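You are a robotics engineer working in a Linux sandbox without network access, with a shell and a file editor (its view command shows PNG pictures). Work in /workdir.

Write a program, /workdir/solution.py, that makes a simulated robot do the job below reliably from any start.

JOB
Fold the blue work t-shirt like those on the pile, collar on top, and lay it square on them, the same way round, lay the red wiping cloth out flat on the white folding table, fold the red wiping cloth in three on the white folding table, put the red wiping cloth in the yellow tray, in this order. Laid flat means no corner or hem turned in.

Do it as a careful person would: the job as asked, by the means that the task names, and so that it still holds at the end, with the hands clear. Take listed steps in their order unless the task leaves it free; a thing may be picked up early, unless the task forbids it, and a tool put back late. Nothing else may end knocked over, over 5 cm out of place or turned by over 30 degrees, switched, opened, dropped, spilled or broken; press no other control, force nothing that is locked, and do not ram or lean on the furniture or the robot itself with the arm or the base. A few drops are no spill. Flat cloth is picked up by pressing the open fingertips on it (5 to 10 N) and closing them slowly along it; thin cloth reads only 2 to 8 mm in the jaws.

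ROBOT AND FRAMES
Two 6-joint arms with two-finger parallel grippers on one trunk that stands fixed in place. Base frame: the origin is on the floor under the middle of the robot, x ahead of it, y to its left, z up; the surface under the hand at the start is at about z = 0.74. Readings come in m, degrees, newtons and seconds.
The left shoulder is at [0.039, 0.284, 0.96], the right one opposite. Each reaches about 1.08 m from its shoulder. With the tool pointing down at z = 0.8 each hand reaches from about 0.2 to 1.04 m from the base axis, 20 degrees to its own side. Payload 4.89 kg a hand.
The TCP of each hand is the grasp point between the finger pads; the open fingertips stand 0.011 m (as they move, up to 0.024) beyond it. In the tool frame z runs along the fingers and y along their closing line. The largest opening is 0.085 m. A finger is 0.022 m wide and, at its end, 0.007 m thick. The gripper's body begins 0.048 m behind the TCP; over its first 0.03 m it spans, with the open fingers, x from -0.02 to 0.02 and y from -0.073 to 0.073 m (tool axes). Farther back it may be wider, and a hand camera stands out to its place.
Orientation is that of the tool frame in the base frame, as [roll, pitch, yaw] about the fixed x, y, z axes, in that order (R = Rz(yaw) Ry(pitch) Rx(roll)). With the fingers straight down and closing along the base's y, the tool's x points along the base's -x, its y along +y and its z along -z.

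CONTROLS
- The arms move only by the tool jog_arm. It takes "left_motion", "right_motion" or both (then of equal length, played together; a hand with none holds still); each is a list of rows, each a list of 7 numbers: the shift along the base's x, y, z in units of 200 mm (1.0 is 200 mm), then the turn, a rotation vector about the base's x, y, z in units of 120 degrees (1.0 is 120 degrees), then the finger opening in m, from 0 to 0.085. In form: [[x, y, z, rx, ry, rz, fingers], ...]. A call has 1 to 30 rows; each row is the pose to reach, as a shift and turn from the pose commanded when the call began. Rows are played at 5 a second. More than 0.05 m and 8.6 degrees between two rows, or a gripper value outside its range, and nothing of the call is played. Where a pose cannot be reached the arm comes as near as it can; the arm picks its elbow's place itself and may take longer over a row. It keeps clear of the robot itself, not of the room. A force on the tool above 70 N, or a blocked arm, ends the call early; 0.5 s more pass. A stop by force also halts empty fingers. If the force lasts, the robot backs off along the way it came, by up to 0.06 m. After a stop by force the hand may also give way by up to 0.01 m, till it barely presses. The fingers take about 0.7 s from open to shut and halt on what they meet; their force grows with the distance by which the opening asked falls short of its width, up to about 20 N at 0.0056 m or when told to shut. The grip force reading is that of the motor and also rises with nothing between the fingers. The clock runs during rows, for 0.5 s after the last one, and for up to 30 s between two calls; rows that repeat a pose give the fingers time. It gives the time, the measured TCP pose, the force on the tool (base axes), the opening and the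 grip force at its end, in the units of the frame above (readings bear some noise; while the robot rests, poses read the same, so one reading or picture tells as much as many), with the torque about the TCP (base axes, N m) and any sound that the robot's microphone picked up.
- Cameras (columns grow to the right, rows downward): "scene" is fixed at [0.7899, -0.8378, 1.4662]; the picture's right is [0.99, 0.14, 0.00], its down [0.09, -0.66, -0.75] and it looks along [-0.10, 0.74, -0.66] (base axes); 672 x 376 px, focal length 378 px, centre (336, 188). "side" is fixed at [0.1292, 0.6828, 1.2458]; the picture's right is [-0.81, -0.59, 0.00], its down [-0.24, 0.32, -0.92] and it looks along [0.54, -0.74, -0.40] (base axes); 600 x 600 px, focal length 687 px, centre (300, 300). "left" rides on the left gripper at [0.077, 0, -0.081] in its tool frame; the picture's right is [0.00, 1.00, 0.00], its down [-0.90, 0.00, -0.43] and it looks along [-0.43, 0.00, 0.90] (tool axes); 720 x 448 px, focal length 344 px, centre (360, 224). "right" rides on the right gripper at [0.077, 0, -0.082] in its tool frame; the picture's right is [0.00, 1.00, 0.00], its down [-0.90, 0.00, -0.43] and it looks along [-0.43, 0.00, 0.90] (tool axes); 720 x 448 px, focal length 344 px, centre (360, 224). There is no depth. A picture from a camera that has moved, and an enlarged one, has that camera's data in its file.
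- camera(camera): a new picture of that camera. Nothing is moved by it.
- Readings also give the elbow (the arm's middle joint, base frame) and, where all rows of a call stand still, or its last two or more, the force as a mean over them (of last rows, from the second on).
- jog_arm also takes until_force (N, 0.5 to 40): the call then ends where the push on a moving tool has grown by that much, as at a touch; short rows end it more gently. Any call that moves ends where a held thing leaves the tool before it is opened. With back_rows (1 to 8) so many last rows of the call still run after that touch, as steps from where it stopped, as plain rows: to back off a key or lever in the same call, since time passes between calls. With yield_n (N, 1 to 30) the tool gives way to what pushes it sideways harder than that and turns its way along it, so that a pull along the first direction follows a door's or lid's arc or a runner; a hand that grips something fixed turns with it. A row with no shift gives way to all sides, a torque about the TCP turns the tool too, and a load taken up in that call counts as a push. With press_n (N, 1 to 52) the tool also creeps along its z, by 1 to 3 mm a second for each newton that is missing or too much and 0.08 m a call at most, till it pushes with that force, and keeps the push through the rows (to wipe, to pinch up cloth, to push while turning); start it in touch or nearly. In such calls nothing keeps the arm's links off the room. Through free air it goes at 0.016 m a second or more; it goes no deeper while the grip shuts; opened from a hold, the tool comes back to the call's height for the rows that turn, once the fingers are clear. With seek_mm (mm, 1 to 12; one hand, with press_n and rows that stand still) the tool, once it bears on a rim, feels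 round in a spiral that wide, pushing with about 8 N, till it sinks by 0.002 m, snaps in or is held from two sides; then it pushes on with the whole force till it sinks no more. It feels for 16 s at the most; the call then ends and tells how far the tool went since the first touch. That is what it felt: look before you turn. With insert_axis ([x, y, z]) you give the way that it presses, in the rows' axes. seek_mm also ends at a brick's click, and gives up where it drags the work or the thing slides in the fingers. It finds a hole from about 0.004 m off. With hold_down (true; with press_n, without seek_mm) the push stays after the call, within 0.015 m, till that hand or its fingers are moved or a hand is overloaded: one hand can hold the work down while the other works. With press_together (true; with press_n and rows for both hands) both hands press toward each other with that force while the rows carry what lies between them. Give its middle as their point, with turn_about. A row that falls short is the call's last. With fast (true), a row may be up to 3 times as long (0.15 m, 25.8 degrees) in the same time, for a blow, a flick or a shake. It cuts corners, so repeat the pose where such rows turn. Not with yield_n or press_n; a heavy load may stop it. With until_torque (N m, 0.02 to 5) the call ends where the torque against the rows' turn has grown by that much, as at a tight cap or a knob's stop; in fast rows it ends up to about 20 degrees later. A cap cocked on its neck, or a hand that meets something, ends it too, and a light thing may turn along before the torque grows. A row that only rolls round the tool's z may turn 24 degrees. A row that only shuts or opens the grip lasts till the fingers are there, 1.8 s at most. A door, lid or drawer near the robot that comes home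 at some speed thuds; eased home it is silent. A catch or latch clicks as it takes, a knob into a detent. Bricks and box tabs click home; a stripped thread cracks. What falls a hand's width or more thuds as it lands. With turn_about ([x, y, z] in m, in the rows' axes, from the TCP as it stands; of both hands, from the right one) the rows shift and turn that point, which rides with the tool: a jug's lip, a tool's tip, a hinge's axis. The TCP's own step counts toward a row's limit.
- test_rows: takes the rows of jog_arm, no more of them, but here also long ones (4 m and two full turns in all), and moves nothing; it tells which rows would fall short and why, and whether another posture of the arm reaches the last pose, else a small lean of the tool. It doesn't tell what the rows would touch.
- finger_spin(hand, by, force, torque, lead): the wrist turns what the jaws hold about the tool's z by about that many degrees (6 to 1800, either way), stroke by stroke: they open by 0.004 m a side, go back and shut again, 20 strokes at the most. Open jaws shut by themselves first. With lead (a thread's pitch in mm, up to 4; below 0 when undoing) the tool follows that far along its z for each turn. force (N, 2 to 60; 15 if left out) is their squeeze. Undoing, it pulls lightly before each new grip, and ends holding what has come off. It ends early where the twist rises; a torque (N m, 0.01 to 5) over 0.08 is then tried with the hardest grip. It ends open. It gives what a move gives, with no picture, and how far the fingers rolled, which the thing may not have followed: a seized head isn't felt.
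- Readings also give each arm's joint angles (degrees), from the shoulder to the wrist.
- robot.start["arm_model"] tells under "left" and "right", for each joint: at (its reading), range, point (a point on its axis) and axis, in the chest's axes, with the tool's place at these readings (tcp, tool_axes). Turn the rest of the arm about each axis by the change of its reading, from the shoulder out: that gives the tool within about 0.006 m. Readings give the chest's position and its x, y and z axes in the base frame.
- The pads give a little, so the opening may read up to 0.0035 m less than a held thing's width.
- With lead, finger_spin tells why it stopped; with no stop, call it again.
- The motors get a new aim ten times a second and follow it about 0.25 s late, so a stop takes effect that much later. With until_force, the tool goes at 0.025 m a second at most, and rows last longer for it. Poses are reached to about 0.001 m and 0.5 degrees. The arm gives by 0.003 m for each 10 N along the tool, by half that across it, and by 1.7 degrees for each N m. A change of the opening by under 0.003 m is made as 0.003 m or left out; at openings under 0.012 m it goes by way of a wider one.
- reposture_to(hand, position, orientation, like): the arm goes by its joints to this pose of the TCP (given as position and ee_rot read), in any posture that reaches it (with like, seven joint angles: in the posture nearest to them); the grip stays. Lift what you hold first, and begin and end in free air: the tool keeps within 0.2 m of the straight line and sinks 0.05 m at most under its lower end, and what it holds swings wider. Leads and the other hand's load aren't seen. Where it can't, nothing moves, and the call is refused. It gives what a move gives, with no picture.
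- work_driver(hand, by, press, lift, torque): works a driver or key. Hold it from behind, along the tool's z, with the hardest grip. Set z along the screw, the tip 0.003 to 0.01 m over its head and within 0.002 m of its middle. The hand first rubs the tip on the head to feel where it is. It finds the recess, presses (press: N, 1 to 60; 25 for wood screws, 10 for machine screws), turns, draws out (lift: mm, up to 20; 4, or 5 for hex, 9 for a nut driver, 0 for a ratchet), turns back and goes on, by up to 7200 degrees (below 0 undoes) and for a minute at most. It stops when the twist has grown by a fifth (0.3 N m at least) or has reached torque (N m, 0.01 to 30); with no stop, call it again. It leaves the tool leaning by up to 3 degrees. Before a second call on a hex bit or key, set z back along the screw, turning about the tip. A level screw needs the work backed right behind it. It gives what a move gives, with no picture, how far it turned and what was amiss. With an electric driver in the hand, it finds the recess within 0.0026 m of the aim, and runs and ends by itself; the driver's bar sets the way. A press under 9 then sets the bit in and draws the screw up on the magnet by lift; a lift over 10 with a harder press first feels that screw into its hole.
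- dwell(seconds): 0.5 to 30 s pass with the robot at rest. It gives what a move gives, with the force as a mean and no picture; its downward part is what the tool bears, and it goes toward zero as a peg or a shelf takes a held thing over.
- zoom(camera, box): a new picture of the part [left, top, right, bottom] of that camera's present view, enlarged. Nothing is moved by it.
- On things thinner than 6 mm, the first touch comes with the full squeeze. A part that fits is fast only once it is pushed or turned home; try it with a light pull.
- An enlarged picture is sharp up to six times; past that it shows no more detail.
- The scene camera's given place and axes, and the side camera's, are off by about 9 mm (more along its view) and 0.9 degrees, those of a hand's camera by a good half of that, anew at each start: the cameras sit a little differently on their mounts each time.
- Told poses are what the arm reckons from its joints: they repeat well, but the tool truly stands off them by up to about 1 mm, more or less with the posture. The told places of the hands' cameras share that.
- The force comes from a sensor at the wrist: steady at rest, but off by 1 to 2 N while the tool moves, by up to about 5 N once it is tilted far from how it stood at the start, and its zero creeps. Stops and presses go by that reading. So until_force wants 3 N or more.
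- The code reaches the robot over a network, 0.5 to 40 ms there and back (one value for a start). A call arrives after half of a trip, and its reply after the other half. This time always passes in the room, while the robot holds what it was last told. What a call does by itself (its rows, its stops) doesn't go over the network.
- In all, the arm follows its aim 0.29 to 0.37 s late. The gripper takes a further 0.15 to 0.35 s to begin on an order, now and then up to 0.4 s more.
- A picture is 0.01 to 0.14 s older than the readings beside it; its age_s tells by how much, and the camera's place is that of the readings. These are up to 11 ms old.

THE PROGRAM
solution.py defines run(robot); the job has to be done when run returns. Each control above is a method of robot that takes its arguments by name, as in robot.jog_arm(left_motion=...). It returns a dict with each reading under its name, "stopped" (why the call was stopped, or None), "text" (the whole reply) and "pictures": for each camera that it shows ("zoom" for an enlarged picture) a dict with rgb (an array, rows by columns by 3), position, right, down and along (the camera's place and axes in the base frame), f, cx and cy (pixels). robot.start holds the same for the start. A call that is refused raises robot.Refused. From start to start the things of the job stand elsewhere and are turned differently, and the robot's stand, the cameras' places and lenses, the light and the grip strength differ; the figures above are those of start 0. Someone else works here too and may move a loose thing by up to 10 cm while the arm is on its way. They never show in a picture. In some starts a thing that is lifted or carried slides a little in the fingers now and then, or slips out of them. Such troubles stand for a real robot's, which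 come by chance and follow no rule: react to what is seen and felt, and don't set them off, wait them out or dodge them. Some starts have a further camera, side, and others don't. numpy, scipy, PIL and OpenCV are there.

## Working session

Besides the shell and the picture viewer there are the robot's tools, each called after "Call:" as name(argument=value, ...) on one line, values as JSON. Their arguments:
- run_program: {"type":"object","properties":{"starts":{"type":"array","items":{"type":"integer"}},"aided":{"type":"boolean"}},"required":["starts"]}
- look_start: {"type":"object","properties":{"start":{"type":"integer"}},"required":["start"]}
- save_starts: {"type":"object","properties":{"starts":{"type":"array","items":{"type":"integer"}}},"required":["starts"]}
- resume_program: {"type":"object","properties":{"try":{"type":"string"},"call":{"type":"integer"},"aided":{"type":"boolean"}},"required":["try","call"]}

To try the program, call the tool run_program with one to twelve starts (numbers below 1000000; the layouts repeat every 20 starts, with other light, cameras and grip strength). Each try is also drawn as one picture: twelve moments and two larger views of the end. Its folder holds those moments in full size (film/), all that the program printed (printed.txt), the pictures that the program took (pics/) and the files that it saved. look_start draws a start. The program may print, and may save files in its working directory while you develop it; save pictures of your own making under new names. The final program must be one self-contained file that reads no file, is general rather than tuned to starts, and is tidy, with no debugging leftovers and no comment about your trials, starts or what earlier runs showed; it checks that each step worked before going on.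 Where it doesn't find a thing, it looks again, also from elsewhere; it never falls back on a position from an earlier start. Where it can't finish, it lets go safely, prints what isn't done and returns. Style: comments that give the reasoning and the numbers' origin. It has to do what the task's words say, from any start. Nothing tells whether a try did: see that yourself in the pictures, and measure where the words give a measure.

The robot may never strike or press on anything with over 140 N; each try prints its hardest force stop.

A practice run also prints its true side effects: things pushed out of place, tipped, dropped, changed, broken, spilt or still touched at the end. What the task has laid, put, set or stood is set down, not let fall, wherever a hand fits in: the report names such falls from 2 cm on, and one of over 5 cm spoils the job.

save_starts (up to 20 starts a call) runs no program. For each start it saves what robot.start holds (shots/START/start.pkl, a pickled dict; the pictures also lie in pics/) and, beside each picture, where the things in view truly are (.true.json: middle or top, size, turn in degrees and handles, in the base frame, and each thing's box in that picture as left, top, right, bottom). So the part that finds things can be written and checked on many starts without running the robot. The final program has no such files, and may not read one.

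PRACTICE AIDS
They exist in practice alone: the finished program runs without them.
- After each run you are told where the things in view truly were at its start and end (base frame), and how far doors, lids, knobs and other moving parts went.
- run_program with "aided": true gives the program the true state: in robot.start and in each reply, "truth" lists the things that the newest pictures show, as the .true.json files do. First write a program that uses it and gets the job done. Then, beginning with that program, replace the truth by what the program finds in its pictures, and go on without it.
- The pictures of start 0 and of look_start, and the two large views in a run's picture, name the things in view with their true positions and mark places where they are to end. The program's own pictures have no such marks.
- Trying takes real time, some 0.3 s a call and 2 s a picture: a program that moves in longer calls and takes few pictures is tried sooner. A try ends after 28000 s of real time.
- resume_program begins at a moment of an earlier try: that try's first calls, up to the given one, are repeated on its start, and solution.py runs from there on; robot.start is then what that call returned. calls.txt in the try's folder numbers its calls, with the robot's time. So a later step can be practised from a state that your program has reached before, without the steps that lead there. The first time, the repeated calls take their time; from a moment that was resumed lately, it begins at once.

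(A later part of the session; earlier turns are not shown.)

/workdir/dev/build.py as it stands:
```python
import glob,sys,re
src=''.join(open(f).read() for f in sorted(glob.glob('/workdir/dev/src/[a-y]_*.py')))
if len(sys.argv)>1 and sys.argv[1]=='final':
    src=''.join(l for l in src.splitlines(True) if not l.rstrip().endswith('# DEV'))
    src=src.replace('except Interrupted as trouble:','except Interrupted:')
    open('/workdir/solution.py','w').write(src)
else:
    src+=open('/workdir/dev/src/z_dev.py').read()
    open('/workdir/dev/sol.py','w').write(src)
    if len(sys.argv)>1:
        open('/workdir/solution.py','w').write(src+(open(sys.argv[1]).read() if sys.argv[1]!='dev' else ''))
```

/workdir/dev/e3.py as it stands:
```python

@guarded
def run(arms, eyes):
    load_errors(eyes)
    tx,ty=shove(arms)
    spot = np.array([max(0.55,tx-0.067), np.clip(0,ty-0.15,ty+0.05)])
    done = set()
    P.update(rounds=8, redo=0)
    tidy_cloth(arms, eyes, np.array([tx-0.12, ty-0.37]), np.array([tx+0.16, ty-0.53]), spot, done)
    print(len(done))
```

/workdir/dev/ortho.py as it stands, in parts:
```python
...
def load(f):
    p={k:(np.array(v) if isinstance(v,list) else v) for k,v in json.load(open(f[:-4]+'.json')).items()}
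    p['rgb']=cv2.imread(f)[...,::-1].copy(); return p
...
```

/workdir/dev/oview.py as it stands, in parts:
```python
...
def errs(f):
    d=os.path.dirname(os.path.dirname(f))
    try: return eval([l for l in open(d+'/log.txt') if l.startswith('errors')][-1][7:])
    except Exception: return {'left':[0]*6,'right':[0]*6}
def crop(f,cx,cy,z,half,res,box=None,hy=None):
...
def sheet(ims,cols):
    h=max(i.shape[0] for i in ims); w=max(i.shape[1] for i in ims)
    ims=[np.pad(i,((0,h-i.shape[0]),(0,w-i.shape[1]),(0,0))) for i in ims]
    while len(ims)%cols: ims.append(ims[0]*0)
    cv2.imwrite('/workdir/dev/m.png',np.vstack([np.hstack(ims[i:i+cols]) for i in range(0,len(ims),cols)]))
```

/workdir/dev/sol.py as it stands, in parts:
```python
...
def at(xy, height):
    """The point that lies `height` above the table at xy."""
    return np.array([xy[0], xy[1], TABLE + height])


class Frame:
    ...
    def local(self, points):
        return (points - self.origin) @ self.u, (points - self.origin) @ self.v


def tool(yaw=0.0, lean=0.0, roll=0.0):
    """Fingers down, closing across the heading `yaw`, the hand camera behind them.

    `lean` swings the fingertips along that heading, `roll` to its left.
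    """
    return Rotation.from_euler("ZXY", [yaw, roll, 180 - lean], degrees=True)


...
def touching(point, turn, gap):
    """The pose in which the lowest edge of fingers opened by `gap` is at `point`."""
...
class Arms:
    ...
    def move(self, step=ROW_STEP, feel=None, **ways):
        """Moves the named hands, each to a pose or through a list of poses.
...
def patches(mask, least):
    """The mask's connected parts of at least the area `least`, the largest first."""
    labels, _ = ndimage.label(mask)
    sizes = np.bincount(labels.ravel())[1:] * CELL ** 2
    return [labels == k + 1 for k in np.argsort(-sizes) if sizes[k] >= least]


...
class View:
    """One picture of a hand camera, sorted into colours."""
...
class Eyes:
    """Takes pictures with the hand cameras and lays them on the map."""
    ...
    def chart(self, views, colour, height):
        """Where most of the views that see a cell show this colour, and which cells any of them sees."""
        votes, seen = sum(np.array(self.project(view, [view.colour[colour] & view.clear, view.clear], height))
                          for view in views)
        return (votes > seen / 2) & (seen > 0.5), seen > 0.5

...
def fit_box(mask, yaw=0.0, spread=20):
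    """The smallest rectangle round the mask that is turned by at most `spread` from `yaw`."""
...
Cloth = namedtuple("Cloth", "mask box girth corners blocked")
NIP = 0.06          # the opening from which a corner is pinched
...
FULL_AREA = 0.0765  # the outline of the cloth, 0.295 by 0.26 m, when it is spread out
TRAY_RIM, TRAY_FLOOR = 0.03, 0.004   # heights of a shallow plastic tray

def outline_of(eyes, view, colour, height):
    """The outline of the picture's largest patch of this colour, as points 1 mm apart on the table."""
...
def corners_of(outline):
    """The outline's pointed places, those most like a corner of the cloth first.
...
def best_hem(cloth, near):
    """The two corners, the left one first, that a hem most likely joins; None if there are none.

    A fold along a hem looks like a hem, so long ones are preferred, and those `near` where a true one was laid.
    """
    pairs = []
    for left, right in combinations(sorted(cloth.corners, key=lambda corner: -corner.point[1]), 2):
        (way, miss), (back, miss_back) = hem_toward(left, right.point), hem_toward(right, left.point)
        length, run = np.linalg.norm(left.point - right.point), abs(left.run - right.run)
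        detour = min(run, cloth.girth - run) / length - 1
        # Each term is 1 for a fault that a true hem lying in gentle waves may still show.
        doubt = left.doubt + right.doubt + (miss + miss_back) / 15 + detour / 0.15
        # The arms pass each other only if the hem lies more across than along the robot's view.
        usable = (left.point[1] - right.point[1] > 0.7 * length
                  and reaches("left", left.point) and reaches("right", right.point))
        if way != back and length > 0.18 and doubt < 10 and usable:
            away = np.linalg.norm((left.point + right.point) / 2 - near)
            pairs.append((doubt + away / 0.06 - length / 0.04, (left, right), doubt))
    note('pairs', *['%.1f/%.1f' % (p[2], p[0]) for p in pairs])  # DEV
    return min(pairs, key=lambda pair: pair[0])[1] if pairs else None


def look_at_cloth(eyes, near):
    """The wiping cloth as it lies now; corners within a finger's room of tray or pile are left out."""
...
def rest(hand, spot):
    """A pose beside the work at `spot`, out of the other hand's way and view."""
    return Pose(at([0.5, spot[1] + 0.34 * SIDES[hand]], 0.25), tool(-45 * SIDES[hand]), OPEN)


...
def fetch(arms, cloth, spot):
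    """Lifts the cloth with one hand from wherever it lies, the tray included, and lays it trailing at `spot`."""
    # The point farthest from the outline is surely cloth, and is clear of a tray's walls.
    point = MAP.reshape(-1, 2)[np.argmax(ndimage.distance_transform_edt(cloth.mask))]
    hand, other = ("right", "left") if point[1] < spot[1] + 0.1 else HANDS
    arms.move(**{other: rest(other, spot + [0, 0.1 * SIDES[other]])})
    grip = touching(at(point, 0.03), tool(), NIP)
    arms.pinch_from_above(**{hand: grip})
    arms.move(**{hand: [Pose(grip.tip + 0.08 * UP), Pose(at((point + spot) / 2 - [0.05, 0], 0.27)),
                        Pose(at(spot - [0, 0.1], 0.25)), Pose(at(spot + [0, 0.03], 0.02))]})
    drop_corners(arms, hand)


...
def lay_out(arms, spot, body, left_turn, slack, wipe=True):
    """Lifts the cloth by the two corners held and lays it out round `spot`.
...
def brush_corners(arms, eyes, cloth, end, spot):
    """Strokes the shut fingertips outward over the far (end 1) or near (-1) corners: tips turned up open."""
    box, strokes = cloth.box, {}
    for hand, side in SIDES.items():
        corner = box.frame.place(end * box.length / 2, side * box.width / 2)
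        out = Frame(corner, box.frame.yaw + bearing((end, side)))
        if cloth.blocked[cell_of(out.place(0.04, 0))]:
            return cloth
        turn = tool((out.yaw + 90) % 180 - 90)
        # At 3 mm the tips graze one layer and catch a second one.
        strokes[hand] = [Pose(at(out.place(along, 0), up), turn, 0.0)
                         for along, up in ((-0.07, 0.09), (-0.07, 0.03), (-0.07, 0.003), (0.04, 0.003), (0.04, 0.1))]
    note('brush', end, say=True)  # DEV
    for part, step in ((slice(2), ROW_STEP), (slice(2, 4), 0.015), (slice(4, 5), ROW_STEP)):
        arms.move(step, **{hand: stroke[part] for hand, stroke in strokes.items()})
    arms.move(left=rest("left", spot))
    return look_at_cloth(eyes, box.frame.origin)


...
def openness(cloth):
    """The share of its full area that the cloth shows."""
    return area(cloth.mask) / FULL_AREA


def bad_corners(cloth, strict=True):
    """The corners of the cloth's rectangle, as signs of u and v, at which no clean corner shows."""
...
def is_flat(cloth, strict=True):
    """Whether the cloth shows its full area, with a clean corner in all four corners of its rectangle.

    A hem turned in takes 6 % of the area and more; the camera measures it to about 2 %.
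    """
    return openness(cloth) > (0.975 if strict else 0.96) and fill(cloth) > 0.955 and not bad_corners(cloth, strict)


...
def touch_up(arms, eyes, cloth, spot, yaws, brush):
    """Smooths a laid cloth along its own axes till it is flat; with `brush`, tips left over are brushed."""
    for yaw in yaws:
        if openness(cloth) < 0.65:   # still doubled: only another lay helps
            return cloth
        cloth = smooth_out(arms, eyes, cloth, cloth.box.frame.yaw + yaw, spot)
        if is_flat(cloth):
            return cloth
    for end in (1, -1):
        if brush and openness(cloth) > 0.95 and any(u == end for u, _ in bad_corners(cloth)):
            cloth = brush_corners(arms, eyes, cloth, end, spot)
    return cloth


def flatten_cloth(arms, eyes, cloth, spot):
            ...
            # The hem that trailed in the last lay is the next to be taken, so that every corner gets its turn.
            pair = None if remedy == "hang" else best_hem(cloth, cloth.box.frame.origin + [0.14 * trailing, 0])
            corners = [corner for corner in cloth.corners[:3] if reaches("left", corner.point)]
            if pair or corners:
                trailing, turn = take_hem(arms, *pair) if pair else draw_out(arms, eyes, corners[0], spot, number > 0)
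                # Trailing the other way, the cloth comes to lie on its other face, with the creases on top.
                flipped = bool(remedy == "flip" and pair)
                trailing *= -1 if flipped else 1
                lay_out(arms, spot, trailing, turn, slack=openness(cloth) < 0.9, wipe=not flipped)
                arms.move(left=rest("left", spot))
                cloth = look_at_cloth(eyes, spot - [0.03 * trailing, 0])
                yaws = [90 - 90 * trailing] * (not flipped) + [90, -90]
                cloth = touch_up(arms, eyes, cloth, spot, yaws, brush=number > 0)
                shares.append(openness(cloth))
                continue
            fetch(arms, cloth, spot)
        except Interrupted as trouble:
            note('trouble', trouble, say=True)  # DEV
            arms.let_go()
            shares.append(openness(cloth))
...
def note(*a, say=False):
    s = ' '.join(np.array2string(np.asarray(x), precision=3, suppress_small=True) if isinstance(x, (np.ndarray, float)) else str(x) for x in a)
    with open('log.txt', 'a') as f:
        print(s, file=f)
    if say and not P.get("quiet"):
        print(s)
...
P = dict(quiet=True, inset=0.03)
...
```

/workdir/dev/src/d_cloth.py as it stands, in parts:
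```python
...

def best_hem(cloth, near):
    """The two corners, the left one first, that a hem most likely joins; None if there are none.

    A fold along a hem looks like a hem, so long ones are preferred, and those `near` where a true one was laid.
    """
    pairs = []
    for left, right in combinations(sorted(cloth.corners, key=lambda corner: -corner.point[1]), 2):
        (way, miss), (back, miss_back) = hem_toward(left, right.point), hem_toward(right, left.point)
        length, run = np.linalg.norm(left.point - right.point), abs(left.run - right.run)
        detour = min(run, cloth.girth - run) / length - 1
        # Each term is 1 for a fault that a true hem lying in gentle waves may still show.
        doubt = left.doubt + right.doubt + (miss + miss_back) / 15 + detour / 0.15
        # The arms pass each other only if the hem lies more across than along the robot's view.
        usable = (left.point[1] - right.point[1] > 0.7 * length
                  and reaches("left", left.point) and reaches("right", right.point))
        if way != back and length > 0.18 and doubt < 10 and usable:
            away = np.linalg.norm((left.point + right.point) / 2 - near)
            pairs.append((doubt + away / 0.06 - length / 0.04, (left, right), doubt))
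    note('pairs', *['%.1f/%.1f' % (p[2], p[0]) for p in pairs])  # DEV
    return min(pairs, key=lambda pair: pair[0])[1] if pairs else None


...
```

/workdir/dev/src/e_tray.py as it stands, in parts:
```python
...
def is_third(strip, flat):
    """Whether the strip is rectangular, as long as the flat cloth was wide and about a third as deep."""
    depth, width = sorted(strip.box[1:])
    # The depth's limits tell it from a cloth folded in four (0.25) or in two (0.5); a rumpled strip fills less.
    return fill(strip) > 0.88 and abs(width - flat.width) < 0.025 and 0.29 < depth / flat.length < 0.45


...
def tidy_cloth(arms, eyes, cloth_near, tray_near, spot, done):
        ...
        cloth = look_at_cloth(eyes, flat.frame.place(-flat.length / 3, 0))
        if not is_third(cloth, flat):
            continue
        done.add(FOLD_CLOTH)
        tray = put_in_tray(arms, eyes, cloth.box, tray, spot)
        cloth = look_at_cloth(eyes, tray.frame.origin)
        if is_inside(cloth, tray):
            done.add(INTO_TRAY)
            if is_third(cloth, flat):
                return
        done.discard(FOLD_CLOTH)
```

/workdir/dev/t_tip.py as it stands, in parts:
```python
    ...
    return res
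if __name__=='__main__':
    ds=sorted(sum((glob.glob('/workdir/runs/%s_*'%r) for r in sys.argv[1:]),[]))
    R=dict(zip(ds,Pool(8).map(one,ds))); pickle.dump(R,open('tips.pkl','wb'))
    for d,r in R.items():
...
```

View /workdir/dev/m.png

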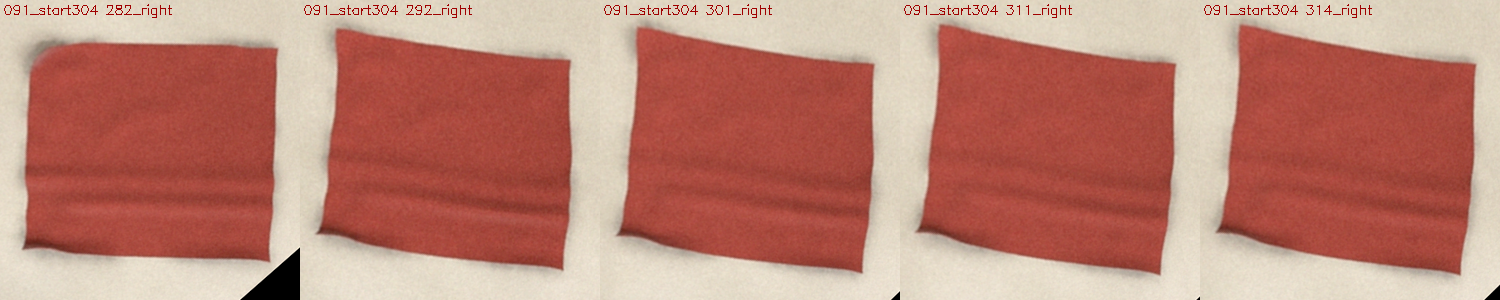

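```bash
cd /workdir/dev; python3 - <<'EOF'
def edit(path, *pairs):
    s = open(path).read()
    for a, b in pairs:
        assert s.count(a) == 1, (path, s.count(a), a)
        s = s.replace(a, b)
    open(path, 'w').write(s)
edit('src/d_cloth.py',
('''    A fold along a hem looks like a hem, so long ones are preferred, and those `near` where a true one was laid.
''', '''    A fold along a hem looks like a hem, so long ones are preferred, and those `near` where a true one was laid.
    Once only tips are wrong, the most pointed pair is taken: a grip would crease a turned tip for good.
'''),
('''            away = np.linalg.norm((left.point + right.point) / 2 - near)
            pairs.append((doubt + away / 0.06 - length / 0.04, (left, right), doubt))
    note('pairs', *['%.1f/%.1f' % (p[2], p[0]) for p in pairs])  # DEV
''', '''            away = np.linalg.norm((left.point + right.point) / 2 - near)
            fault = max(left.blunt, right.blunt) / 0.002 if openness(cloth) > NEARLY_OPEN else away / 0.06
            pairs.append((doubt + fault - length / 0.04, (left, right)))
    note('pairs', *['%.1f' % p[0] for p in pairs])  # DEV
'''),
('''TRAY_RIM, TRAY_FLOOR''', '''NEARLY_OPEN = 0.95  # a hem turned in takes 6 % of that area and more, so above this share only tips can be wrong
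TRAY_RIM, TRAY_FLOOR'''),
('''        if brush and openness(cloth) > 0.95 and any(u == end for u, _ in bad_corners(cloth)):
            cloth = brush_corners''', '''        if brush and openness(cloth) > NEARLY_OPEN:
            cloth = brush_corners'''),
('''    """Strokes the shut fingertips outward over the far (end 1) or near (-1) corners: tips turned up open."""
    box, strokes = cloth.box, {}
''', '''    """Strokes the shut fingertips outward over the far (end 1) or near (-1) corners, if one may be turned up."""
    if all(u != end for u, _ in bad_corners(cloth)):
        return cloth
    box, strokes = cloth.box, {}
'''),
('''    A hem turned in takes 6 % of the area and more; the camera measures it to about 2 %.
''', '''    The camera measures the area to about 2 %.
'''),
('''                lay_out(arms, spot, trailing, turn, slack=openness(cloth) < 0.9, wipe=not flipped)
                arms.move(left=rest("left", spot))
                cloth = look_at_cloth(eyes, spot - [0.03 * trailing, 0])
''', '''                before = openness(cloth)
                lay_out(arms, spot, trailing, turn, slack=before < 0.9, wipe=not flipped)
                arms.move(left=rest("left", spot))
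                cloth = look_at_cloth(eyes, spot - [0.03 * trailing, 0])
                if flipped and before > NEARLY_OPEN:
                    cloth = brush_corners(arms, eyes, cloth, trailing, spot)
'''),
('''    grip = touching(at(point, 0.03), tool(), NIP)
''', '''    grip = touching(at(point, TRAY_FLOOR + 0.008), tool(), NIP)   # a heap that stands higher gives way
'''),
)
EOF
python3 build.py; cat > t_hem.py <<'EOF'
import sys,glob,pickle; sys.path.insert(0,'/workdir/dev')
from oview import *
import sol
from multiprocessing import Pool
sol.note=lambda *a,**k:None
def cloth_of(f):
    e=sol.Eyes(None); e.error={h:np.array(x) for h,x in errs(f).items()}
    v=sol.View('right',load(f)); m,_=e.chart([v],'red',0.003); m=sol.patches(sol.ndimage.binary_fill_holes(m),0)[0]
    o=sol.outline_of(e,v,'red',0.003)
    return sol.Cloth(m,sol.fit_box(m,0,45),len(o)/1000,sol.corners_of(o),m&False)
def one(f):
    c=cloth_of(f)
    if sol.openness(c)<=0.95 or sol.is_flat(c): return None
    p=sol.best_hem(c,c.box.frame.origin); x,y=c.box.frame.origin
    im=crop(f,x,y,0.743,0.19,0.0024); im[:16]=255
    cv2.putText(im,f.split('/')[-3].replace('_start',' ')+' '+f[-13:-10],(3,12),0,0.42,(0,0,0),1)
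    for k in p or (): cv2.circle(im,(int((0.19-(k.point[1]-y))/0.0024),int((0.19-(k.point[0]-x))/0.0024)),6,(255,255,0),1)
    return im
if __name__=='__main__':
    R=pickle.load(open('tips.pkl','rb'))
    fs=[f for r in R.values() for f,A,db,tp in r if max(t[0] for t in tp)>0.0085][::2]+['/workdir/runs/090_start313/pics/%d_right.png'%k for k in (125,170,213,356,401)]
    sheet([i for i in Pool(2).map(one,fs) if i is not None],10)
EOF
python3 t_hem.py
```

```text
(no output)
```

View /workdir/dev/m.png

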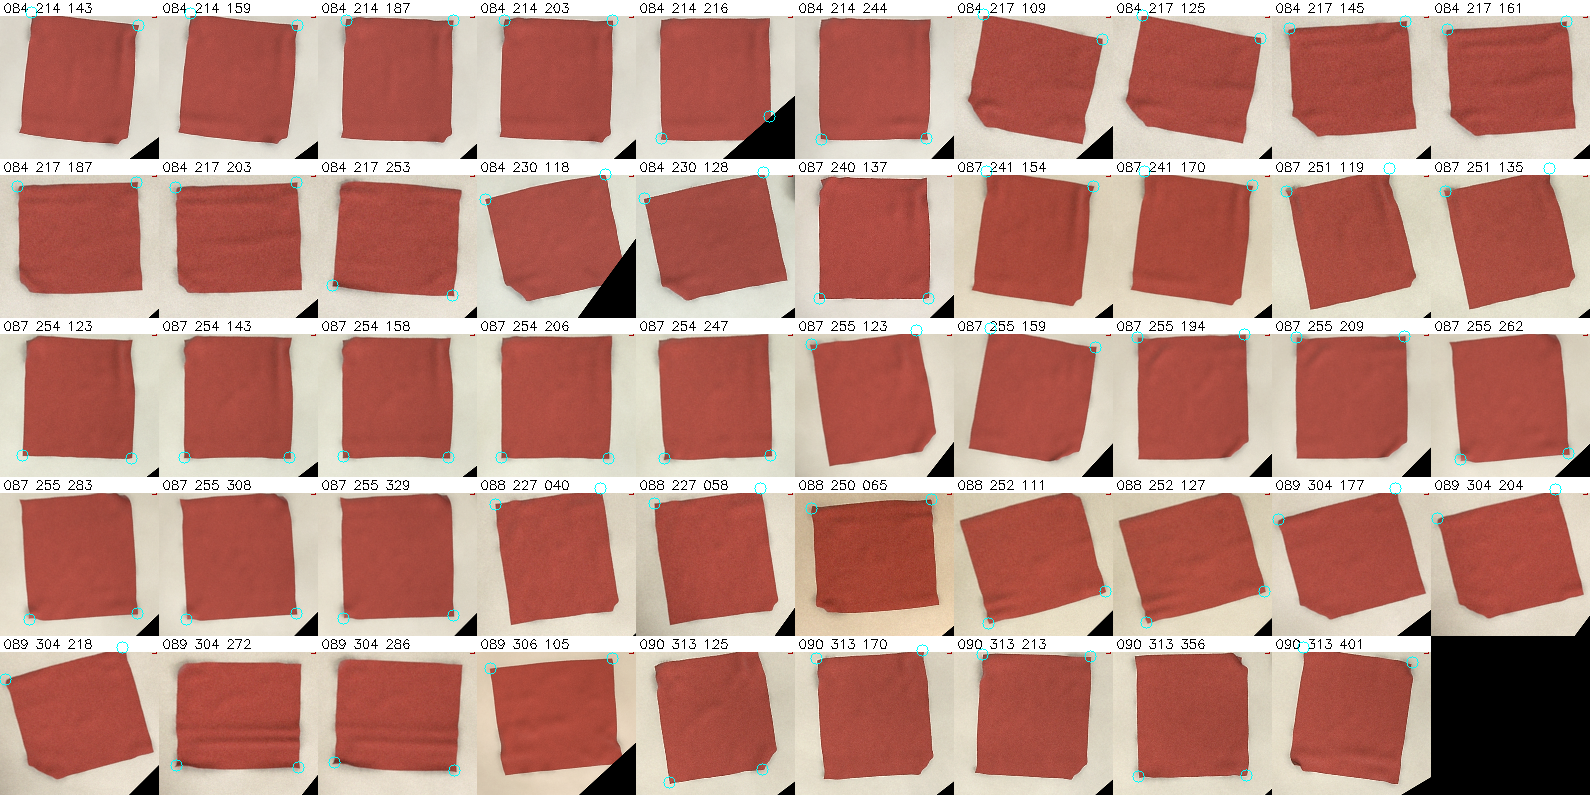

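```bash
cd /workdir/dev; python3 - <<'EOF'
def edit(path, *pairs):
    s = open(path).read()
    for a, b in pairs:
        assert s.count(a) == 1, (path, s.count(a), a)
        s = s.replace(a, b)
    open(path, 'w').write(s)
edit('src/d_cloth.py',
('''def best_hem(cloth, near):
''', '''def shortfall(corner, box):
    """How far the cloth stays behind the corner of its rectangle here."""
    u, v = box.frame.local(corner.point)
    return corner.blunt + np.hypot(box.length / 2 - abs(u), box.width / 2 - abs(v))


def best_hem(cloth, near):
'''),
('''            away = np.linalg.norm((left.point + right.point) / 2 - near)
            fault = max(left.blunt, right.blunt) / 0.002 if openness(cloth) > NEARLY_OPEN else away / 0.06
''', '''            if openness(cloth) > NEARLY_OPEN:
                fault = max(shortfall(corner, cloth.box) for corner in (left, right)) / 0.002
            else:
                fault = np.linalg.norm((left.point + right.point) / 2 - near) / 0.06
'''))
edit('src/e_tray.py',
('''            if is_third(cloth, flat):
                return
''', '''            if P.get('again') and tries_left == 2: continue  # DEV
            if is_third(cloth, flat):
                return
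'''))
EOF
python3 build.py; cp m.png m0.png; python3 t_hem.py; python3 - <<'EOF'
import cv2,numpy as np
a,b=cv2.imread('/workdir/dev/m0.png'),cv2.imread('/workdir/dev/m.png'); n=a.shape[1]//10; h=a.shape[0]//5
ch=[(i,j) for i in range(5) for j in range(10) if (a[i*h:(i+1)*h,j*n:(j+1)*n]!=b[i*h:(i+1)*h,j*n:(j+1)*n]).any()]
print(ch); cv2.imwrite('/workdir/dev/m.png',np.hstack([b[i*h:(i+1)*h,j*n:(j+1)*n] for i,j in ch]))
EOF
sed 's/P.update(rounds=8, redo=0)/P.update(rounds=9, redo=1, again=True)/' e3.py > e19.py; python3 build.py e19.py
```

```text
[(0, 2), (0, 4), (4, 4)]
```

View /workdir/dev/m.png

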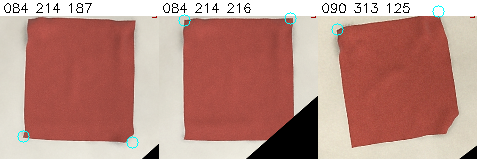

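Call:
run_program(starts=[304,313,324,227,255,214,217,252,318,335,309,241], aided=true)

```text
start 304: the program ran to its end; ended at 751 s after 338 calls; force stops 0; side effects: none; picture: runs/092_start304/film.png
truly, at the start (base frame, m): blue work t-shirt middle [0.618, 0.16, 0.742], its own corners (two of the hem, then the upper outer ends) [[0.251, 0.409, 0.742], [0.251, -0.089, 0.742], [0.8, -0.202, 0.741], [0.8, 0.522, 0.741]], the middle of its top edge [0.932, 0.16, 0.742], 100% lying open; red wiping cloth middle [0.482, -0.21, 0.757], its own corners [[0.422, -0.155, 0.741], [0.376, -0.246, 0.741], [0.614, -0.257, 0.773], [0.478, -0.1, 0.741]], 33% lying open; white folding table top [0.605, 0.162, 0.74], turned 90.0 degrees; wiper tray top [0.755, -0.345, 0.744], turned -90.0 degrees; yellow tray middle [0.755, -0.345, 0.755], turned -90.0 degrees
truly, at the end (base frame, m): blue work t-shirt middle [0.803, 0.569, 0.783], its own corners (two of the hem, then the upper outer ends) [[0.766, 0.538, 0.742], [0.862, 0.618, 0.744], [0.838, 0.552, 0.741], [0.741, 0.696, 0.741]], the middle of its top edge [0.874, 0.56, 0.75], 13% lying open; red wiping cloth middle [0.764, -0.344, 0.747], its own corners [[0.63, -0.304, 0.749], [0.877, -0.295, 0.76], [0.9, -0.404, 0.747], [0.636, -0.406, 0.745]], 39% lying open; white folding table top [0.605, 0.162, 0.74], turned 90.0 degrees; wiper tray top [0.755, -0.347, 0.744], turned -90.0 degrees; folded blue t-shirt middle [0.448, 0.61, 0.769], turned -91.0 degrees; folded blue t-shirt middle [0.454, 0.616, 0.75], turned -93.0 degrees; yellow tray middle [0.755, -0.347, 0.755], turned -90.0 degrees
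3

start 313: the program ran to its end; ended at 788 s after 330 calls; force stops 0; side effects: none; picture: runs/092_start313/film.png
truly, at the start (base frame, m): blue work t-shirt middle [0.568, 0.11, 0.742], its own corners (two of the hem, then the upper outer ends) [[0.201, 0.359, 0.742], [0.201, -0.139, 0.742], [0.751, -0.252, 0.741], [0.75, 0.472, 0.741]], the middle of its top edge [0.881, 0.11, 0.742], 100% lying open; red wiping cloth middle [0.433, -0.259, 0.756], its own corners [[0.372, -0.206, 0.741], [0.326, -0.296, 0.741], [0.564, -0.299, 0.741], [0.429, -0.152, 0.741]], 34% lying open; white folding table top [0.555, 0.113, 0.74], turned 90.0 degrees; wiper tray top [0.774, -0.465, 0.744], turned -177.0 degrees; yellow tray middle [0.774, -0.465, 0.755], turned -177.0 degrees
truly, at the end (base frame, m): blue work t-shirt middle [0.759, 0.516, 0.782], its own corners (two of the hem, then the upper outer ends) [[0.665, 0.489, 0.742], [0.807, 0.541, 0.741], [0.834, 0.485, 0.741], [0.675, 0.621, 0.741]], the middle of its top edge [0.809, 0.533, 0.76], 13% lying open; red wiping cloth middle [0.42, 0.027, 0.745], its own corners [[0.367, -0.087, 0.741], [0.414, 0.162, 0.743], [0.447, 0.155, 0.751], [0.455, -0.101, 0.762]], 38% lying open; white folding table top [0.555, 0.113, 0.74], turned 90.0 degrees; wiper tray top [0.776, -0.467, 0.744], turned -177.0 degrees; folded blue t-shirt middle [0.379, 0.543, 0.769], turned -89.0 degrees; folded blue t-shirt middle [0.385, 0.549, 0.75], turned -92.0 degrees
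1

start 324: the program ran to its end; ended at 444 s after 187 calls; force stops 0; side effects: none; picture: runs/092_start324/film.png
truly, at the start (base frame, m): blue work t-shirt middle [0.618, 0.16, 0.742], its own corners (two of the hem, then the upper outer ends) [[0.251, 0.409, 0.742], [0.251, -0.089, 0.742], [0.8, -0.202, 0.741], [0.8, 0.522, 0.741]], the middle of its top edge [0.932, 0.16, 0.742], 100% lying open; red wiping cloth middle [0.482, -0.21, 0.757], its own corners [[0.422, -0.155, 0.741], [0.376, -0.246, 0.741], [0.614, -0.257, 0.773], [0.478, -0.1, 0.741]], 33% lying open; white folding table top [0.605, 0.162, 0.74], turned 90.0 degrees; wiper tray top [0.755, -0.345, 0.744], turned -90.0 degrees; yellow tray middle [0.755, -0.345, 0.755], turned -90.0 degrees
truly, at the end (base frame, m): blue work t-shirt middle [0.805, 0.561, 0.784], its own corners (two of the hem, then the upper outer ends) [[0.717, 0.54, 0.742], [0.845, 0.595, 0.741], [0.87, 0.564, 0.741], [0.745, 0.685, 0.75]], the middle of its top edge [0.859, 0.607, 0.756], 13% lying open; red wiping cloth middle [0.758, -0.338, 0.747], its own corners [[0.631, -0.406, 0.745], [0.888, -0.389, 0.745], [0.885, -0.286, 0.748], [0.629, -0.293, 0.752]], 38% lying open; white folding table top [0.605, 0.162, 0.74], turned 90.0 degrees; wiper tray top [0.756, -0.349, 0.744], turned -90.0 degrees; folded blue t-shirt middle [0.448, 0.61, 0.769], turned -91.0 degrees; folded blue t-shirt middle [0.454, 0.616, 0.75], turned -93.0 degrees; yellow tray middle [0.756, -0.349, 0.755], turned -90.0 degrees
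3

start 227: the program ran to its end; ended at 730 s after 328 calls; force stops 0; side effects: none; picture: runs/092_start227/film.png
truly, at the start (base frame, m): blue work t-shirt middle [0.618, 0.21, 0.742], its own corners (two of the hem, then the upper outer ends) [[0.251, 0.459, 0.742], [0.251, -0.039, 0.742], [0.8, -0.152, 0.741], [0.8, 0.572, 0.741]], the middle of its top edge [0.932, 0.21, 0.742], 100% lying open; red wiping cloth middle [0.482, -0.16, 0.757], its own corners [[0.422, -0.105, 0.741], [0.376, -0.196, 0.741], [0.614, -0.207, 0.773], [0.478, -0.05, 0.741]], 33% lying open; white folding table top [0.605, 0.212, 0.74], turned 90.0 degrees; wiper tray top [0.755, -0.295, 0.744], turned -90.0 degrees; yellow tray middle [0.755, -0.295, 0.755], turned -90.0 degrees
truly, at the end (base frame, m): blue work t-shirt middle [0.807, 0.625, 0.785], its own corners (two of the hem, then the upper outer ends) [[0.737, 0.579, 0.742], [0.846, 0.691, 0.741], [0.842, 0.655, 0.741], [0.748, 0.721, 0.741]], the middle of its top edge [0.882, 0.624, 0.746], 12% lying open; red wiping cloth middle [0.759, -0.293, 0.748], its own corners [[0.627, -0.252, 0.758], [0.882, -0.241, 0.749], [0.893, -0.35, 0.745], [0.634, -0.346, 0.751]], 39% lying open; white folding table top [0.605, 0.212, 0.74], turned 90.0 degrees; wiper tray top [0.755, -0.296, 0.744], turned -90.0 degrees; folded blue t-shirt middle [0.438, 0.648, 0.769], turned -85.0 degrees; folded blue t-shirt middle [0.443, 0.655, 0.75], turned -87.0 degrees; yellow tray middle [0.755, -0.296, 0.755], turned -90.0 degrees
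3

start 255: the program ran to its end; ended at 495 s after 197 calls; force stops 0; side effects: none; picture: runs/092_start255/film.png
truly, at the start (base frame, m): blue work t-shirt middle [0.668, 0.21, 0.742], its own corners (two of the hem, then the upper outer ends) [[0.301, 0.459, 0.742], [0.301, -0.039, 0.742], [0.85, -0.152, 0.741], [0.85, 0.572, 0.741]], the middle of its top edge [0.982, 0.21, 0.742], 100% lying open; red wiping cloth middle [0.533, -0.16, 0.756], its own corners [[0.472, -0.106, 0.741], [0.426, -0.196, 0.741], [0.664, -0.199, 0.741], [0.529, -0.052, 0.741]], 34% lying open; white folding table top [0.655, 0.212, 0.74], turned 90.0 degrees; wiper tray top [0.847, -0.373, 0.744], turned 18.0 degrees; yellow tray middle [0.847, -0.373, 0.755], turned 18.0 degrees
truly, at the end (base frame, m): blue work t-shirt middle [0.821, 0.622, 0.785], its own corners (two of the hem, then the upper outer ends) [[0.782, 0.572, 0.741], [0.877, 0.63, 0.746], [0.862, 0.6, 0.741], [0.755, 0.751, 0.742]], the middle of its top edge [0.876, 0.633, 0.762], 13% lying open; red wiping cloth middle [0.383, 0.072, 0.752], its own corners [[0.417, 0.012, 0.762], [0.475, 0.155, 0.763], [0.368, 0.205, 0.741], [0.38, -0.002, 0.761]], 35% lying open; white folding table top [0.655, 0.212, 0.74], turned 90.0 degrees; wiper tray top [0.847, -0.375, 0.744], turned 18.0 degrees; folded blue t-shirt middle [0.514, 0.665, 0.769], turned -89.0 degrees; folded blue t-shirt middle [0.52, 0.671, 0.75], turned -92.0 degrees
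run:1546 | tidy_cloth:1424 Unfinished("the wiping cloth doesn't come open")

start 214: the program ran to its end; ended at 464 s after 196 calls; force stops 0; side effects: none; picture: runs/092_start214/film.png
truly, at the start (base frame, m): blue work t-shirt middle [0.718, 0.16, 0.742], its own corners (two of the hem, then the upper outer ends) [[0.351, 0.409, 0.742], [0.351, -0.089, 0.742], [0.9, -0.202, 0.741], [0.9, 0.522, 0.741]], the middle of its top edge [1.032, 0.16, 0.742], 100% lying open; red wiping cloth middle [0.583, -0.21, 0.756], its own corners [[0.522, -0.156, 0.741], [0.476, -0.246, 0.741], [0.714, -0.249, 0.741], [0.579, -0.102, 0.741]], 34% lying open; white folding table top [0.705, 0.162, 0.74], turned 90.0 degrees; wiper tray top [0.883, -0.418, 0.744], turned 87.0 degrees
truly, at the end (base frame, m): blue work t-shirt middle [0.802, 0.553, 0.782], its own corners (two of the hem, then the upper outer ends) [[0.797, 0.538, 0.742], [0.861, 0.618, 0.742], [0.854, 0.556, 0.741], [0.801, 0.694, 0.741]], the middle of its top edge [0.903, 0.54, 0.745], 15% lying open; red wiping cloth middle [0.87, -0.413, 0.747], its own corners [[0.738, -0.464, 0.752], [0.995, -0.483, 0.745], [1.003, -0.38, 0.756], [0.74, -0.363, 0.747]], 38% lying open; white folding table top [0.705, 0.162, 0.74], turned 90.0 degrees; wiper tray top [0.872, -0.421, 0.744], turned 86.0 degrees; folded blue t-shirt middle [0.555, 0.613, 0.769], turned -89.0 degrees; folded blue t-shirt middle [0.56, 0.619, 0.75], turned -92.0 degrees
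3

start 217: the program ran to its end; ended at 699 s after 295 calls; force stops 0; side effects: none; picture: runs/092_start217/film.png
truly, at the start (base frame, m): blue work t-shirt middle [0.668, 0.16, 0.742], its own corners (two of the hem, then the upper outer ends) [[0.301, 0.409, 0.742], [0.301, -0.089, 0.742], [0.85, -0.202, 0.741], [0.85, 0.522, 0.741]], the middle of its top edge [0.982, 0.16, 0.742], 100% lying open; red wiping cloth middle [0.532, -0.21, 0.757], its own corners [[0.472, -0.155, 0.741], [0.426, -0.246, 0.741], [0.664, -0.257, 0.773], [0.528, -0.1, 0.741]], 33% lying open; white folding table top [0.655, 0.162, 0.74], turned 90.0 degrees; wiper tray top [0.805, -0.345, 0.744], turned -90.0 degrees; yellow tray middle [0.805, -0.345, 0.755], turned -90.0 degrees; green lead middle [0.521, -0.61, 0.743]; green plug middle [0.411, -0.578, 0.747], turned 90.0 degrees; folded blue t-shirt middle [0.499, 0.584, 0.769], turned -87.0 degrees; green plug middle [0.411, -0.642, 0.747], turned 90.0 degrees; folded blue t-shirt middle [0.505, 0.591, 0.75], turned -90.0 degrees
truly, at the end (base frame, m): blue work t-shirt middle [0.817, 0.565, 0.784], its own corners (two of the hem, then the upper outer ends) [[0.804, 0.543, 0.742], [0.879, 0.603, 0.741], [0.857, 0.569, 0.741], [0.758, 0.694, 0.741]], the middle of its top edge [0.879, 0.588, 0.761], 13% lying open; red wiping cloth middle [0.803, -0.338, 0.749], its own corners [[0.926, -0.412, 0.748], [0.668, -0.377, 0.747], [0.675, -0.291, 0.756], [0.922, -0.299, 0.785]], 38% lying open; white folding table top [0.655, 0.162, 0.74], turned 90.0 degrees; wiper tray top [0.807, -0.349, 0.744], turned -90.0 degrees; folded blue t-shirt middle [0.499, 0.584, 0.769], turned -87.0 degrees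; folded blue t-shirt middle [0.505, 0.591, 0.75], turned -90.0 degrees
3

start 252: the program ran to its end; ended at 486 s after 205 calls; force stops 0; side effects: none; picture: runs/092_start252/film.png
truly, at the start (base frame, m): blue work t-shirt middle [0.718, 0.21, 0.742], its own corners (two of the hem, then the upper outer ends) [[0.351, 0.459, 0.742], [0.351, -0.039, 0.742], [0.9, -0.152, 0.741], [0.9, 0.572, 0.741]], the middle of its top edge [1.032, 0.21, 0.742], 100% lying open; red wiping cloth middle [0.582, -0.16, 0.757], its own corners [[0.522, -0.105, 0.741], [0.476, -0.196, 0.741], [0.714, -0.207, 0.773], [0.578, -0.05, 0.741]], 33% lying open; white folding table top [0.705, 0.212, 0.74], turned 90.0 degrees; wiper tray top [0.855, -0.295, 0.744], turned -90.0 degrees; yellow tray middle [0.855, -0.295, 0.755], turned -90.0 degrees; folded blue t-shirt middle [0.539, 0.655, 0.769], turned -90.0 degrees; folded blue t-shirt middle [0.545, 0.661, 0.75], turned -93.0 degrees; green plug middle [0.461, -0.528, 0.747], turned 90.0 degrees; green lead middle [0.571, -0.56, 0.743]
truly, at the end (base frame, m): blue work t-shirt middle [0.827, 0.599, 0.781], its own corners (two of the hem, then the upper outer ends) [[0.76, 0.6, 0.741], [0.821, 0.593, 0.741], [0.9, 0.566, 0.741], [0.843, 0.694, 0.741]], the middle of its top edge [0.833, 0.679, 0.76], 13% lying open; red wiping cloth middle [0.843, -0.294, 0.748], its own corners [[0.71, -0.346, 0.748], [0.967, -0.362, 0.747], [0.972, -0.252, 0.745], [0.721, -0.244, 0.746]], 37% lying open; white folding table top [0.705, 0.212, 0.74], turned 90.0 degrees; wiper tray top [0.848, -0.299, 0.744], turned -92.0 degrees; folded blue t-shirt middle [0.539, 0.655, 0.769], turned -90.0 degrees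; folded blue t-shirt middle [0.545, 0.661, 0.75], turned -93.0 degrees
3

start 318: the program ran to its end; ended at 723 s after 317 calls; force stops 0; side effects: none; picture: runs/092_start318/film.png
truly, at the start (base frame, m): blue work t-shirt middle [0.618, 0.16, 0.742], its own corners (two of the hem, then the upper outer ends) [[0.251, 0.409, 0.742], [0.251, -0.089, 0.742], [0.8, -0.202, 0.741], [0.8, 0.522, 0.741]], the middle of its top edge [0.932, 0.16, 0.742], 100% lying open; red wiping cloth middle [0.482, -0.21, 0.757], its own corners [[0.422, -0.155, 0.741], [0.376, -0.246, 0.741], [0.614, -0.257, 0.773], [0.478, -0.1, 0.741]], 33% lying open; white folding table top [0.605, 0.162, 0.74], turned 90.0 degrees; wiper tray top [0.755, -0.345, 0.744], turned -90.0 degrees; yellow tray middle [0.755, -0.345, 0.755], turned -90.0 degrees
truly, at the end (base frame, m): blue work t-shirt middle [0.798, 0.55, 0.781], its own corners (two of the hem, then the upper outer ends) [[0.775, 0.57, 0.741], [0.819, 0.599, 0.741], [0.884, 0.523, 0.741], [0.846, 0.682, 0.743]], the middle of its top edge [0.859, 0.599, 0.77], 14% lying open; red wiping cloth middle [0.754, -0.345, 0.747], its own corners [[0.62, -0.294, 0.75], [0.885, -0.301, 0.745], [0.886, -0.405, 0.75], [0.631, -0.391, 0.766]], 38% lying open; white folding table top [0.605, 0.162, 0.74], turned 90.0 degrees; wiper tray top [0.756, -0.349, 0.744], turned -90.0 degrees; folded blue t-shirt middle [0.449, 0.606, 0.769], turned -89.0 degrees; folded blue t-shirt middle [0.454, 0.612, 0.75], turned -91.0 degrees; yellow tray middle [0.756, -0.349, 0.755], turned -90.0 degrees
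3

start 335: the program ran to its end; ended at 485 s after 193 calls; force stops 0; side effects: none; picture: runs/092_start335/film.png
truly, at the start (base frame, m): blue work t-shirt middle [0.668, 0.21, 0.742], its own corners (two of the hem, then the upper outer ends) [[0.301, 0.459, 0.742], [0.301, -0.039, 0.742], [0.851, -0.152, 0.741], [0.85, 0.572, 0.741]], the middle of its top edge [0.981, 0.21, 0.742], 100% lying open; red wiping cloth middle [0.533, -0.159, 0.756], its own corners [[0.472, -0.106, 0.741], [0.426, -0.196, 0.741], [0.664, -0.199, 0.741], [0.529, -0.052, 0.741]], 34% lying open; white folding table top [0.655, 0.213, 0.74], turned 90.0 degrees; wiper tray top [0.847, -0.373, 0.744], turned 18.0 degrees; yellow tray middle [0.847, -0.373, 0.755], turned 18.0 degrees; green lead middle [0.521, -0.56, 0.743]; green plug middle [0.411, -0.528, 0.747], turned 90.0 degrees
truly, at the end (base frame, m): blue work t-shirt middle [0.823, 0.616, 0.783], its own corners (two of the hem, then the upper outer ends) [[0.772, 0.58, 0.741], [0.858, 0.61, 0.746], [0.871, 0.573, 0.741], [0.781, 0.751, 0.741]], the middle of its top edge [0.898, 0.639, 0.743], 13% lying open; red wiping cloth middle [0.85, -0.373, 0.748], its own corners [[0.782, -0.253, 0.745], [0.83, -0.511, 0.745], [0.936, -0.486, 0.749], [0.859, -0.236, 0.745]], 36% lying open; white folding table top [0.655, 0.213, 0.74], turned 90.0 degrees; wiper tray top [0.844, -0.376, 0.744], turned 19.0 degrees; folded blue t-shirt middle [0.514, 0.665, 0.769], turned -89.0 degrees; folded blue t-shirt middle [0.52, 0.671, 0.75], turned -92.0 degrees
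2

start 309: the program ran to its end; ended at 523 s after 219 calls; force stops 0; side effects: none; picture: runs/092_start309/film.png
truly, at the start (base frame, m): blue work t-shirt middle [0.568, 0.11, 0.742], its own corners (two of the hem, then the upper outer ends) [[0.201, 0.359, 0.742], [0.201, -0.139, 0.742], [0.75, -0.252, 0.741], [0.75, 0.472, 0.741]], the middle of its top edge [0.882, 0.11, 0.742], 100% lying open; red wiping cloth middle [0.433, -0.26, 0.756], its own corners [[0.372, -0.206, 0.741], [0.326, -0.296, 0.741], [0.564, -0.299, 0.741], [0.429, -0.152, 0.741]], 34% lying open; white folding table top [0.555, 0.112, 0.74], turned 90.0 degrees; wiper tray top [0.762, -0.474, 0.744], turned 5.0 degrees; yellow tray middle [0.762, -0.474, 0.755], turned 5.0 degrees; green lead middle [0.421, -0.66, 0.743]; green plug middle [0.311, -0.628, 0.747], turned 90.0 degrees
truly, at the end (base frame, m): blue work t-shirt middle [0.756, 0.509, 0.785], its own corners (two of the hem, then the upper outer ends) [[0.722, 0.493, 0.741], [0.795, 0.584, 0.742], [0.801, 0.522, 0.741], [0.665, 0.612, 0.741]], the middle of its top edge [0.825, 0.506, 0.749], 12% lying open; red wiping cloth middle [0.455, 0.051, 0.75], its own corners [[0.51, 0.178, 0.741], [0.512, -0.072, 0.741], [0.428, -0.086, 0.741], [0.4, 0.17, 0.741]], 36% lying open; white folding table top [0.555, 0.112, 0.74], turned 90.0 degrees; wiper tray top [0.763, -0.476, 0.744], turned 4.0 degrees; folded blue t-shirt middle [0.394, 0.531, 0.769], turned -89.0 degrees; folded blue t-shirt middle [0.399, 0.538, 0.75], turned -91.0 degrees
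1

start 241: the program ran to its end; ended at 531 s after 230 calls; force stops 0; side effects: none; picture: runs/092_start241/film.png
truly, at the start (base frame, m): blue work t-shirt middle [0.618, 0.11, 0.742], its own corners (two of the hem, then the upper outer ends) [[0.251, 0.359, 0.742], [0.251, -0.139, 0.742], [0.8, -0.252, 0.741], [0.8, 0.472, 0.741]], the middle of its top edge [0.932, 0.11, 0.742], 100% lying open; red wiping cloth middle [0.483, -0.26, 0.756], its own corners [[0.422, -0.206, 0.741], [0.376, -0.296, 0.741], [0.614, -0.299, 0.741], [0.479, -0.152, 0.741]], 34% lying open; white folding table top [0.605, 0.112, 0.74], turned 90.0 degrees; wiper tray top [0.688, -0.458, 0.744], turned -86.0 degrees; yellow tray middle [0.688, -0.458, 0.755], turned -86.0 degrees
truly, at the end (base frame, m): blue work t-shirt middle [0.766, 0.495, 0.771], its own corners (two of the hem, then the upper outer ends) [[0.73, 0.568, 0.742], [0.772, 0.511, 0.746], [0.899, 0.468, 0.741], [0.836, 0.63, 0.741]], the middle of its top edge [0.846, 0.565, 0.759], 20% lying open; red wiping cloth middle [0.688, -0.451, 0.748], its own corners [[0.813, -0.394, 0.75], [0.554, -0.416, 0.749], [0.562, -0.525, 0.745], [0.816, -0.502, 0.745]], 39% lying open; white folding table top [0.605, 0.112, 0.74], turned 90.0 degrees; wiper tray top [0.689, -0.464, 0.744], turned -86.0 degrees; folded blue t-shirt middle [0.45, 0.558, 0.769], turned -89.0 degrees; folded blue t-shirt middle [0.456, 0.564, 0.75], turned -92.0 degrees; yellow tray middle [0.689, -0.464, 0.755], turned -86.0 degrees
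3
```

```bash
cd /workdir; python3 dev/cl.py runs/092_* | sed 's/([0-9]*)//g' | cut -c1-700
```

```text
start214 246 L-17 596 S 651 S 743c2.6 S 747c1.8 R-15 743c2.3 287f98 286f96 g6/7 g6/6 273f95 201 385 L-18 456 L+18 742c1.3 S 744c1.6 S 747c2.1 S 747c1.6 R0 747c1.9 284f95 284f95 g7/8 g6/7 268f95
start217 243 336 L+19 436 L-20 692 S 739c1.9 S 744c1.9 S 746c1.3 L+21 725 S 748c2.8 S 746c3.1 S 748c3.2 B-1 753c2.4 L-20 675 S 758c2.2 R-83 757c1.8 291f96 291f96 g8/7 g7/6 274f95 209 332 L+18 292f72 L-17 266f76 L+18 390 L-25 448 L+20 652 S 751c1.4 R88 746c1.3 285f96 285f96 g7/5 g6/3 272f89
start227 243 368 L-15 756c1.0 S 761c1.1 R-8 755c1.3 290f95 291f95 g7/8 g7/7 256f92 193 263 L-17 359 L+19 649 S 741c5.2 S 743c4.7 S 743c5.2 B1 747c5.0 L+20 668 S 751c4.7 S 746c4.7 S 753c4.7 B1 750c5.4 L+20 664 S 754c4.3 S 753c4.2 S 751c4.8 B1 751c5.3 <flip> L-20 630 B-1. 636 S 639 S 638 L+20 630 S 748c1.9 R83 746c1.1 293f94 292f94 g8/12 g7/6 269f95
start241 246 L-17 572 S 599 S 637 S 652 <turn> R-89 655 L-20 660 S 752c1.6 R86 749c2.1 285f97 285f97 g6/7 g5/6 266f93 212 305 L+13 607 S 700 S 708 S 710 L-18 730c2.5 S 750c1.2 R10 748c1.2 287f96 287f96 g7/8 g6/6 273f94
start252 244 326 L+17 421 L-20 704 S 739c3.4 S 746c1.6 R-88 747c2.2 285f96 286f96 g6/7 g6/6 269f94 184 164 L-18 244f81 L-17 275f79 L+18 758c2.0 S 753c1.6 R-5 751c1.7 287f96 287f96 g8/10 g4/6 266f93
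start255 248 L-23 610 S 620 S 764c1.9 R-12 766c1.8 287f97 288f97 g7/8 g7/7 271f95 187 173 L-14 199 L-16 217 L-16 242f79 L-19 212f73 <hang> 169 L+17 186 L-18 178 L+19 203f66 L+16 254f61
start304 245 509 L-14 732c3.2 S 769c3.1 S 769c3.1 S 769c2.9 L-17 686 S 770c2.7 S 769c2.6 S 769c3.0 B-1 769c3.1 L-17 709 S 769c3.2 S 770c2.9 S 770c3.3 B-1 770c3.7 <flip> L+18 604 B1. 620 S 620 S 622 L-19 728c1.9 S 769c1.7 R-5 767c1.8 285f97 285f97 g8/8 g7/7 274f96 210 359 L-21 598 S S 626 S 630 L+18 714 S 759c2.6 S 760c2.9 S 760c2.4 R-4 758c3.4 293f94 293f94 g9/8 g7/7 278f95
start309 247 L-18 623 S 656 S 666 S 661 <turn> R82 666 L+20 671 S 680 S 666 S 669 L-21 697 S 749c2.1 S 748c1.6 R90 746c1.5 287f96 288f96 g7/5 g6/5 270f94 154 182 L-15 312 L+20 695 S 755c1.6 R-2 749c1.7 261f87
start313 249 L-18 609 S 639 S 695 S 700 L+16 704 S 763c1.6 R11 762c1.7 289f97 288f97 g8/11 g8/6 260f92 177 137 L-14 190 L-15 239 353 L-21 737c4.0 S 764c3.6 S 763c4.0 S 767c3.4 B1 774c3.6 L+18 754c3.8 S 771c4.5 S 770c4.1 S 769c4.2 B1 769c3.2 L+18 669 S 768c3.5 S 766c4.2 S 766c4.8 B1 766c3.3 <flip> L-17 663 B-1. 674 S 674 S 672 L+18 647 S 754c1.9 R-4 752c1.9 278f82
start318 240 517 L+24 692 S 740c3.2 S 741c4.0 S 748c3.0 L-21 654 S 729c2.0 S 748c2.4 S 749c1.9 B1 752c1.3 R84 748c1.8 288f97 288f97 g6/5 g5/5 273f95 194 247 L+20 271f73 L-16 268f67 <hang> 210 L-20 296f78 L+17 699 S 711 S 712 S 709 L-17 708 S 707 S 709 S 744c2.2 B-1 751c1.3 R1 747c1.3 284f96 284f96 g7/7 g7/6 270f96
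start324 244 320 L-16 434 <turn> R90 432 L-19 718 S 759c1.1 R-86 761c1.1 289f96 289f96 g7/7 g6/6 271f95 269 282f70 L-23 711 S 758c2.2 R85 751c3.0 289f96 289f96 g7/6 g6/5 269f94
start335 247 L-16 586 S 653 S 721 S 718 L+16 709 S 756c2.1 R3 753c1.6 285f98 285f98 g10/6 g10/6 231f88 148 318 L+27 428 L-17 695 S 747c1.4 288f96 288f96 g9/7 g9/7 249f88
```

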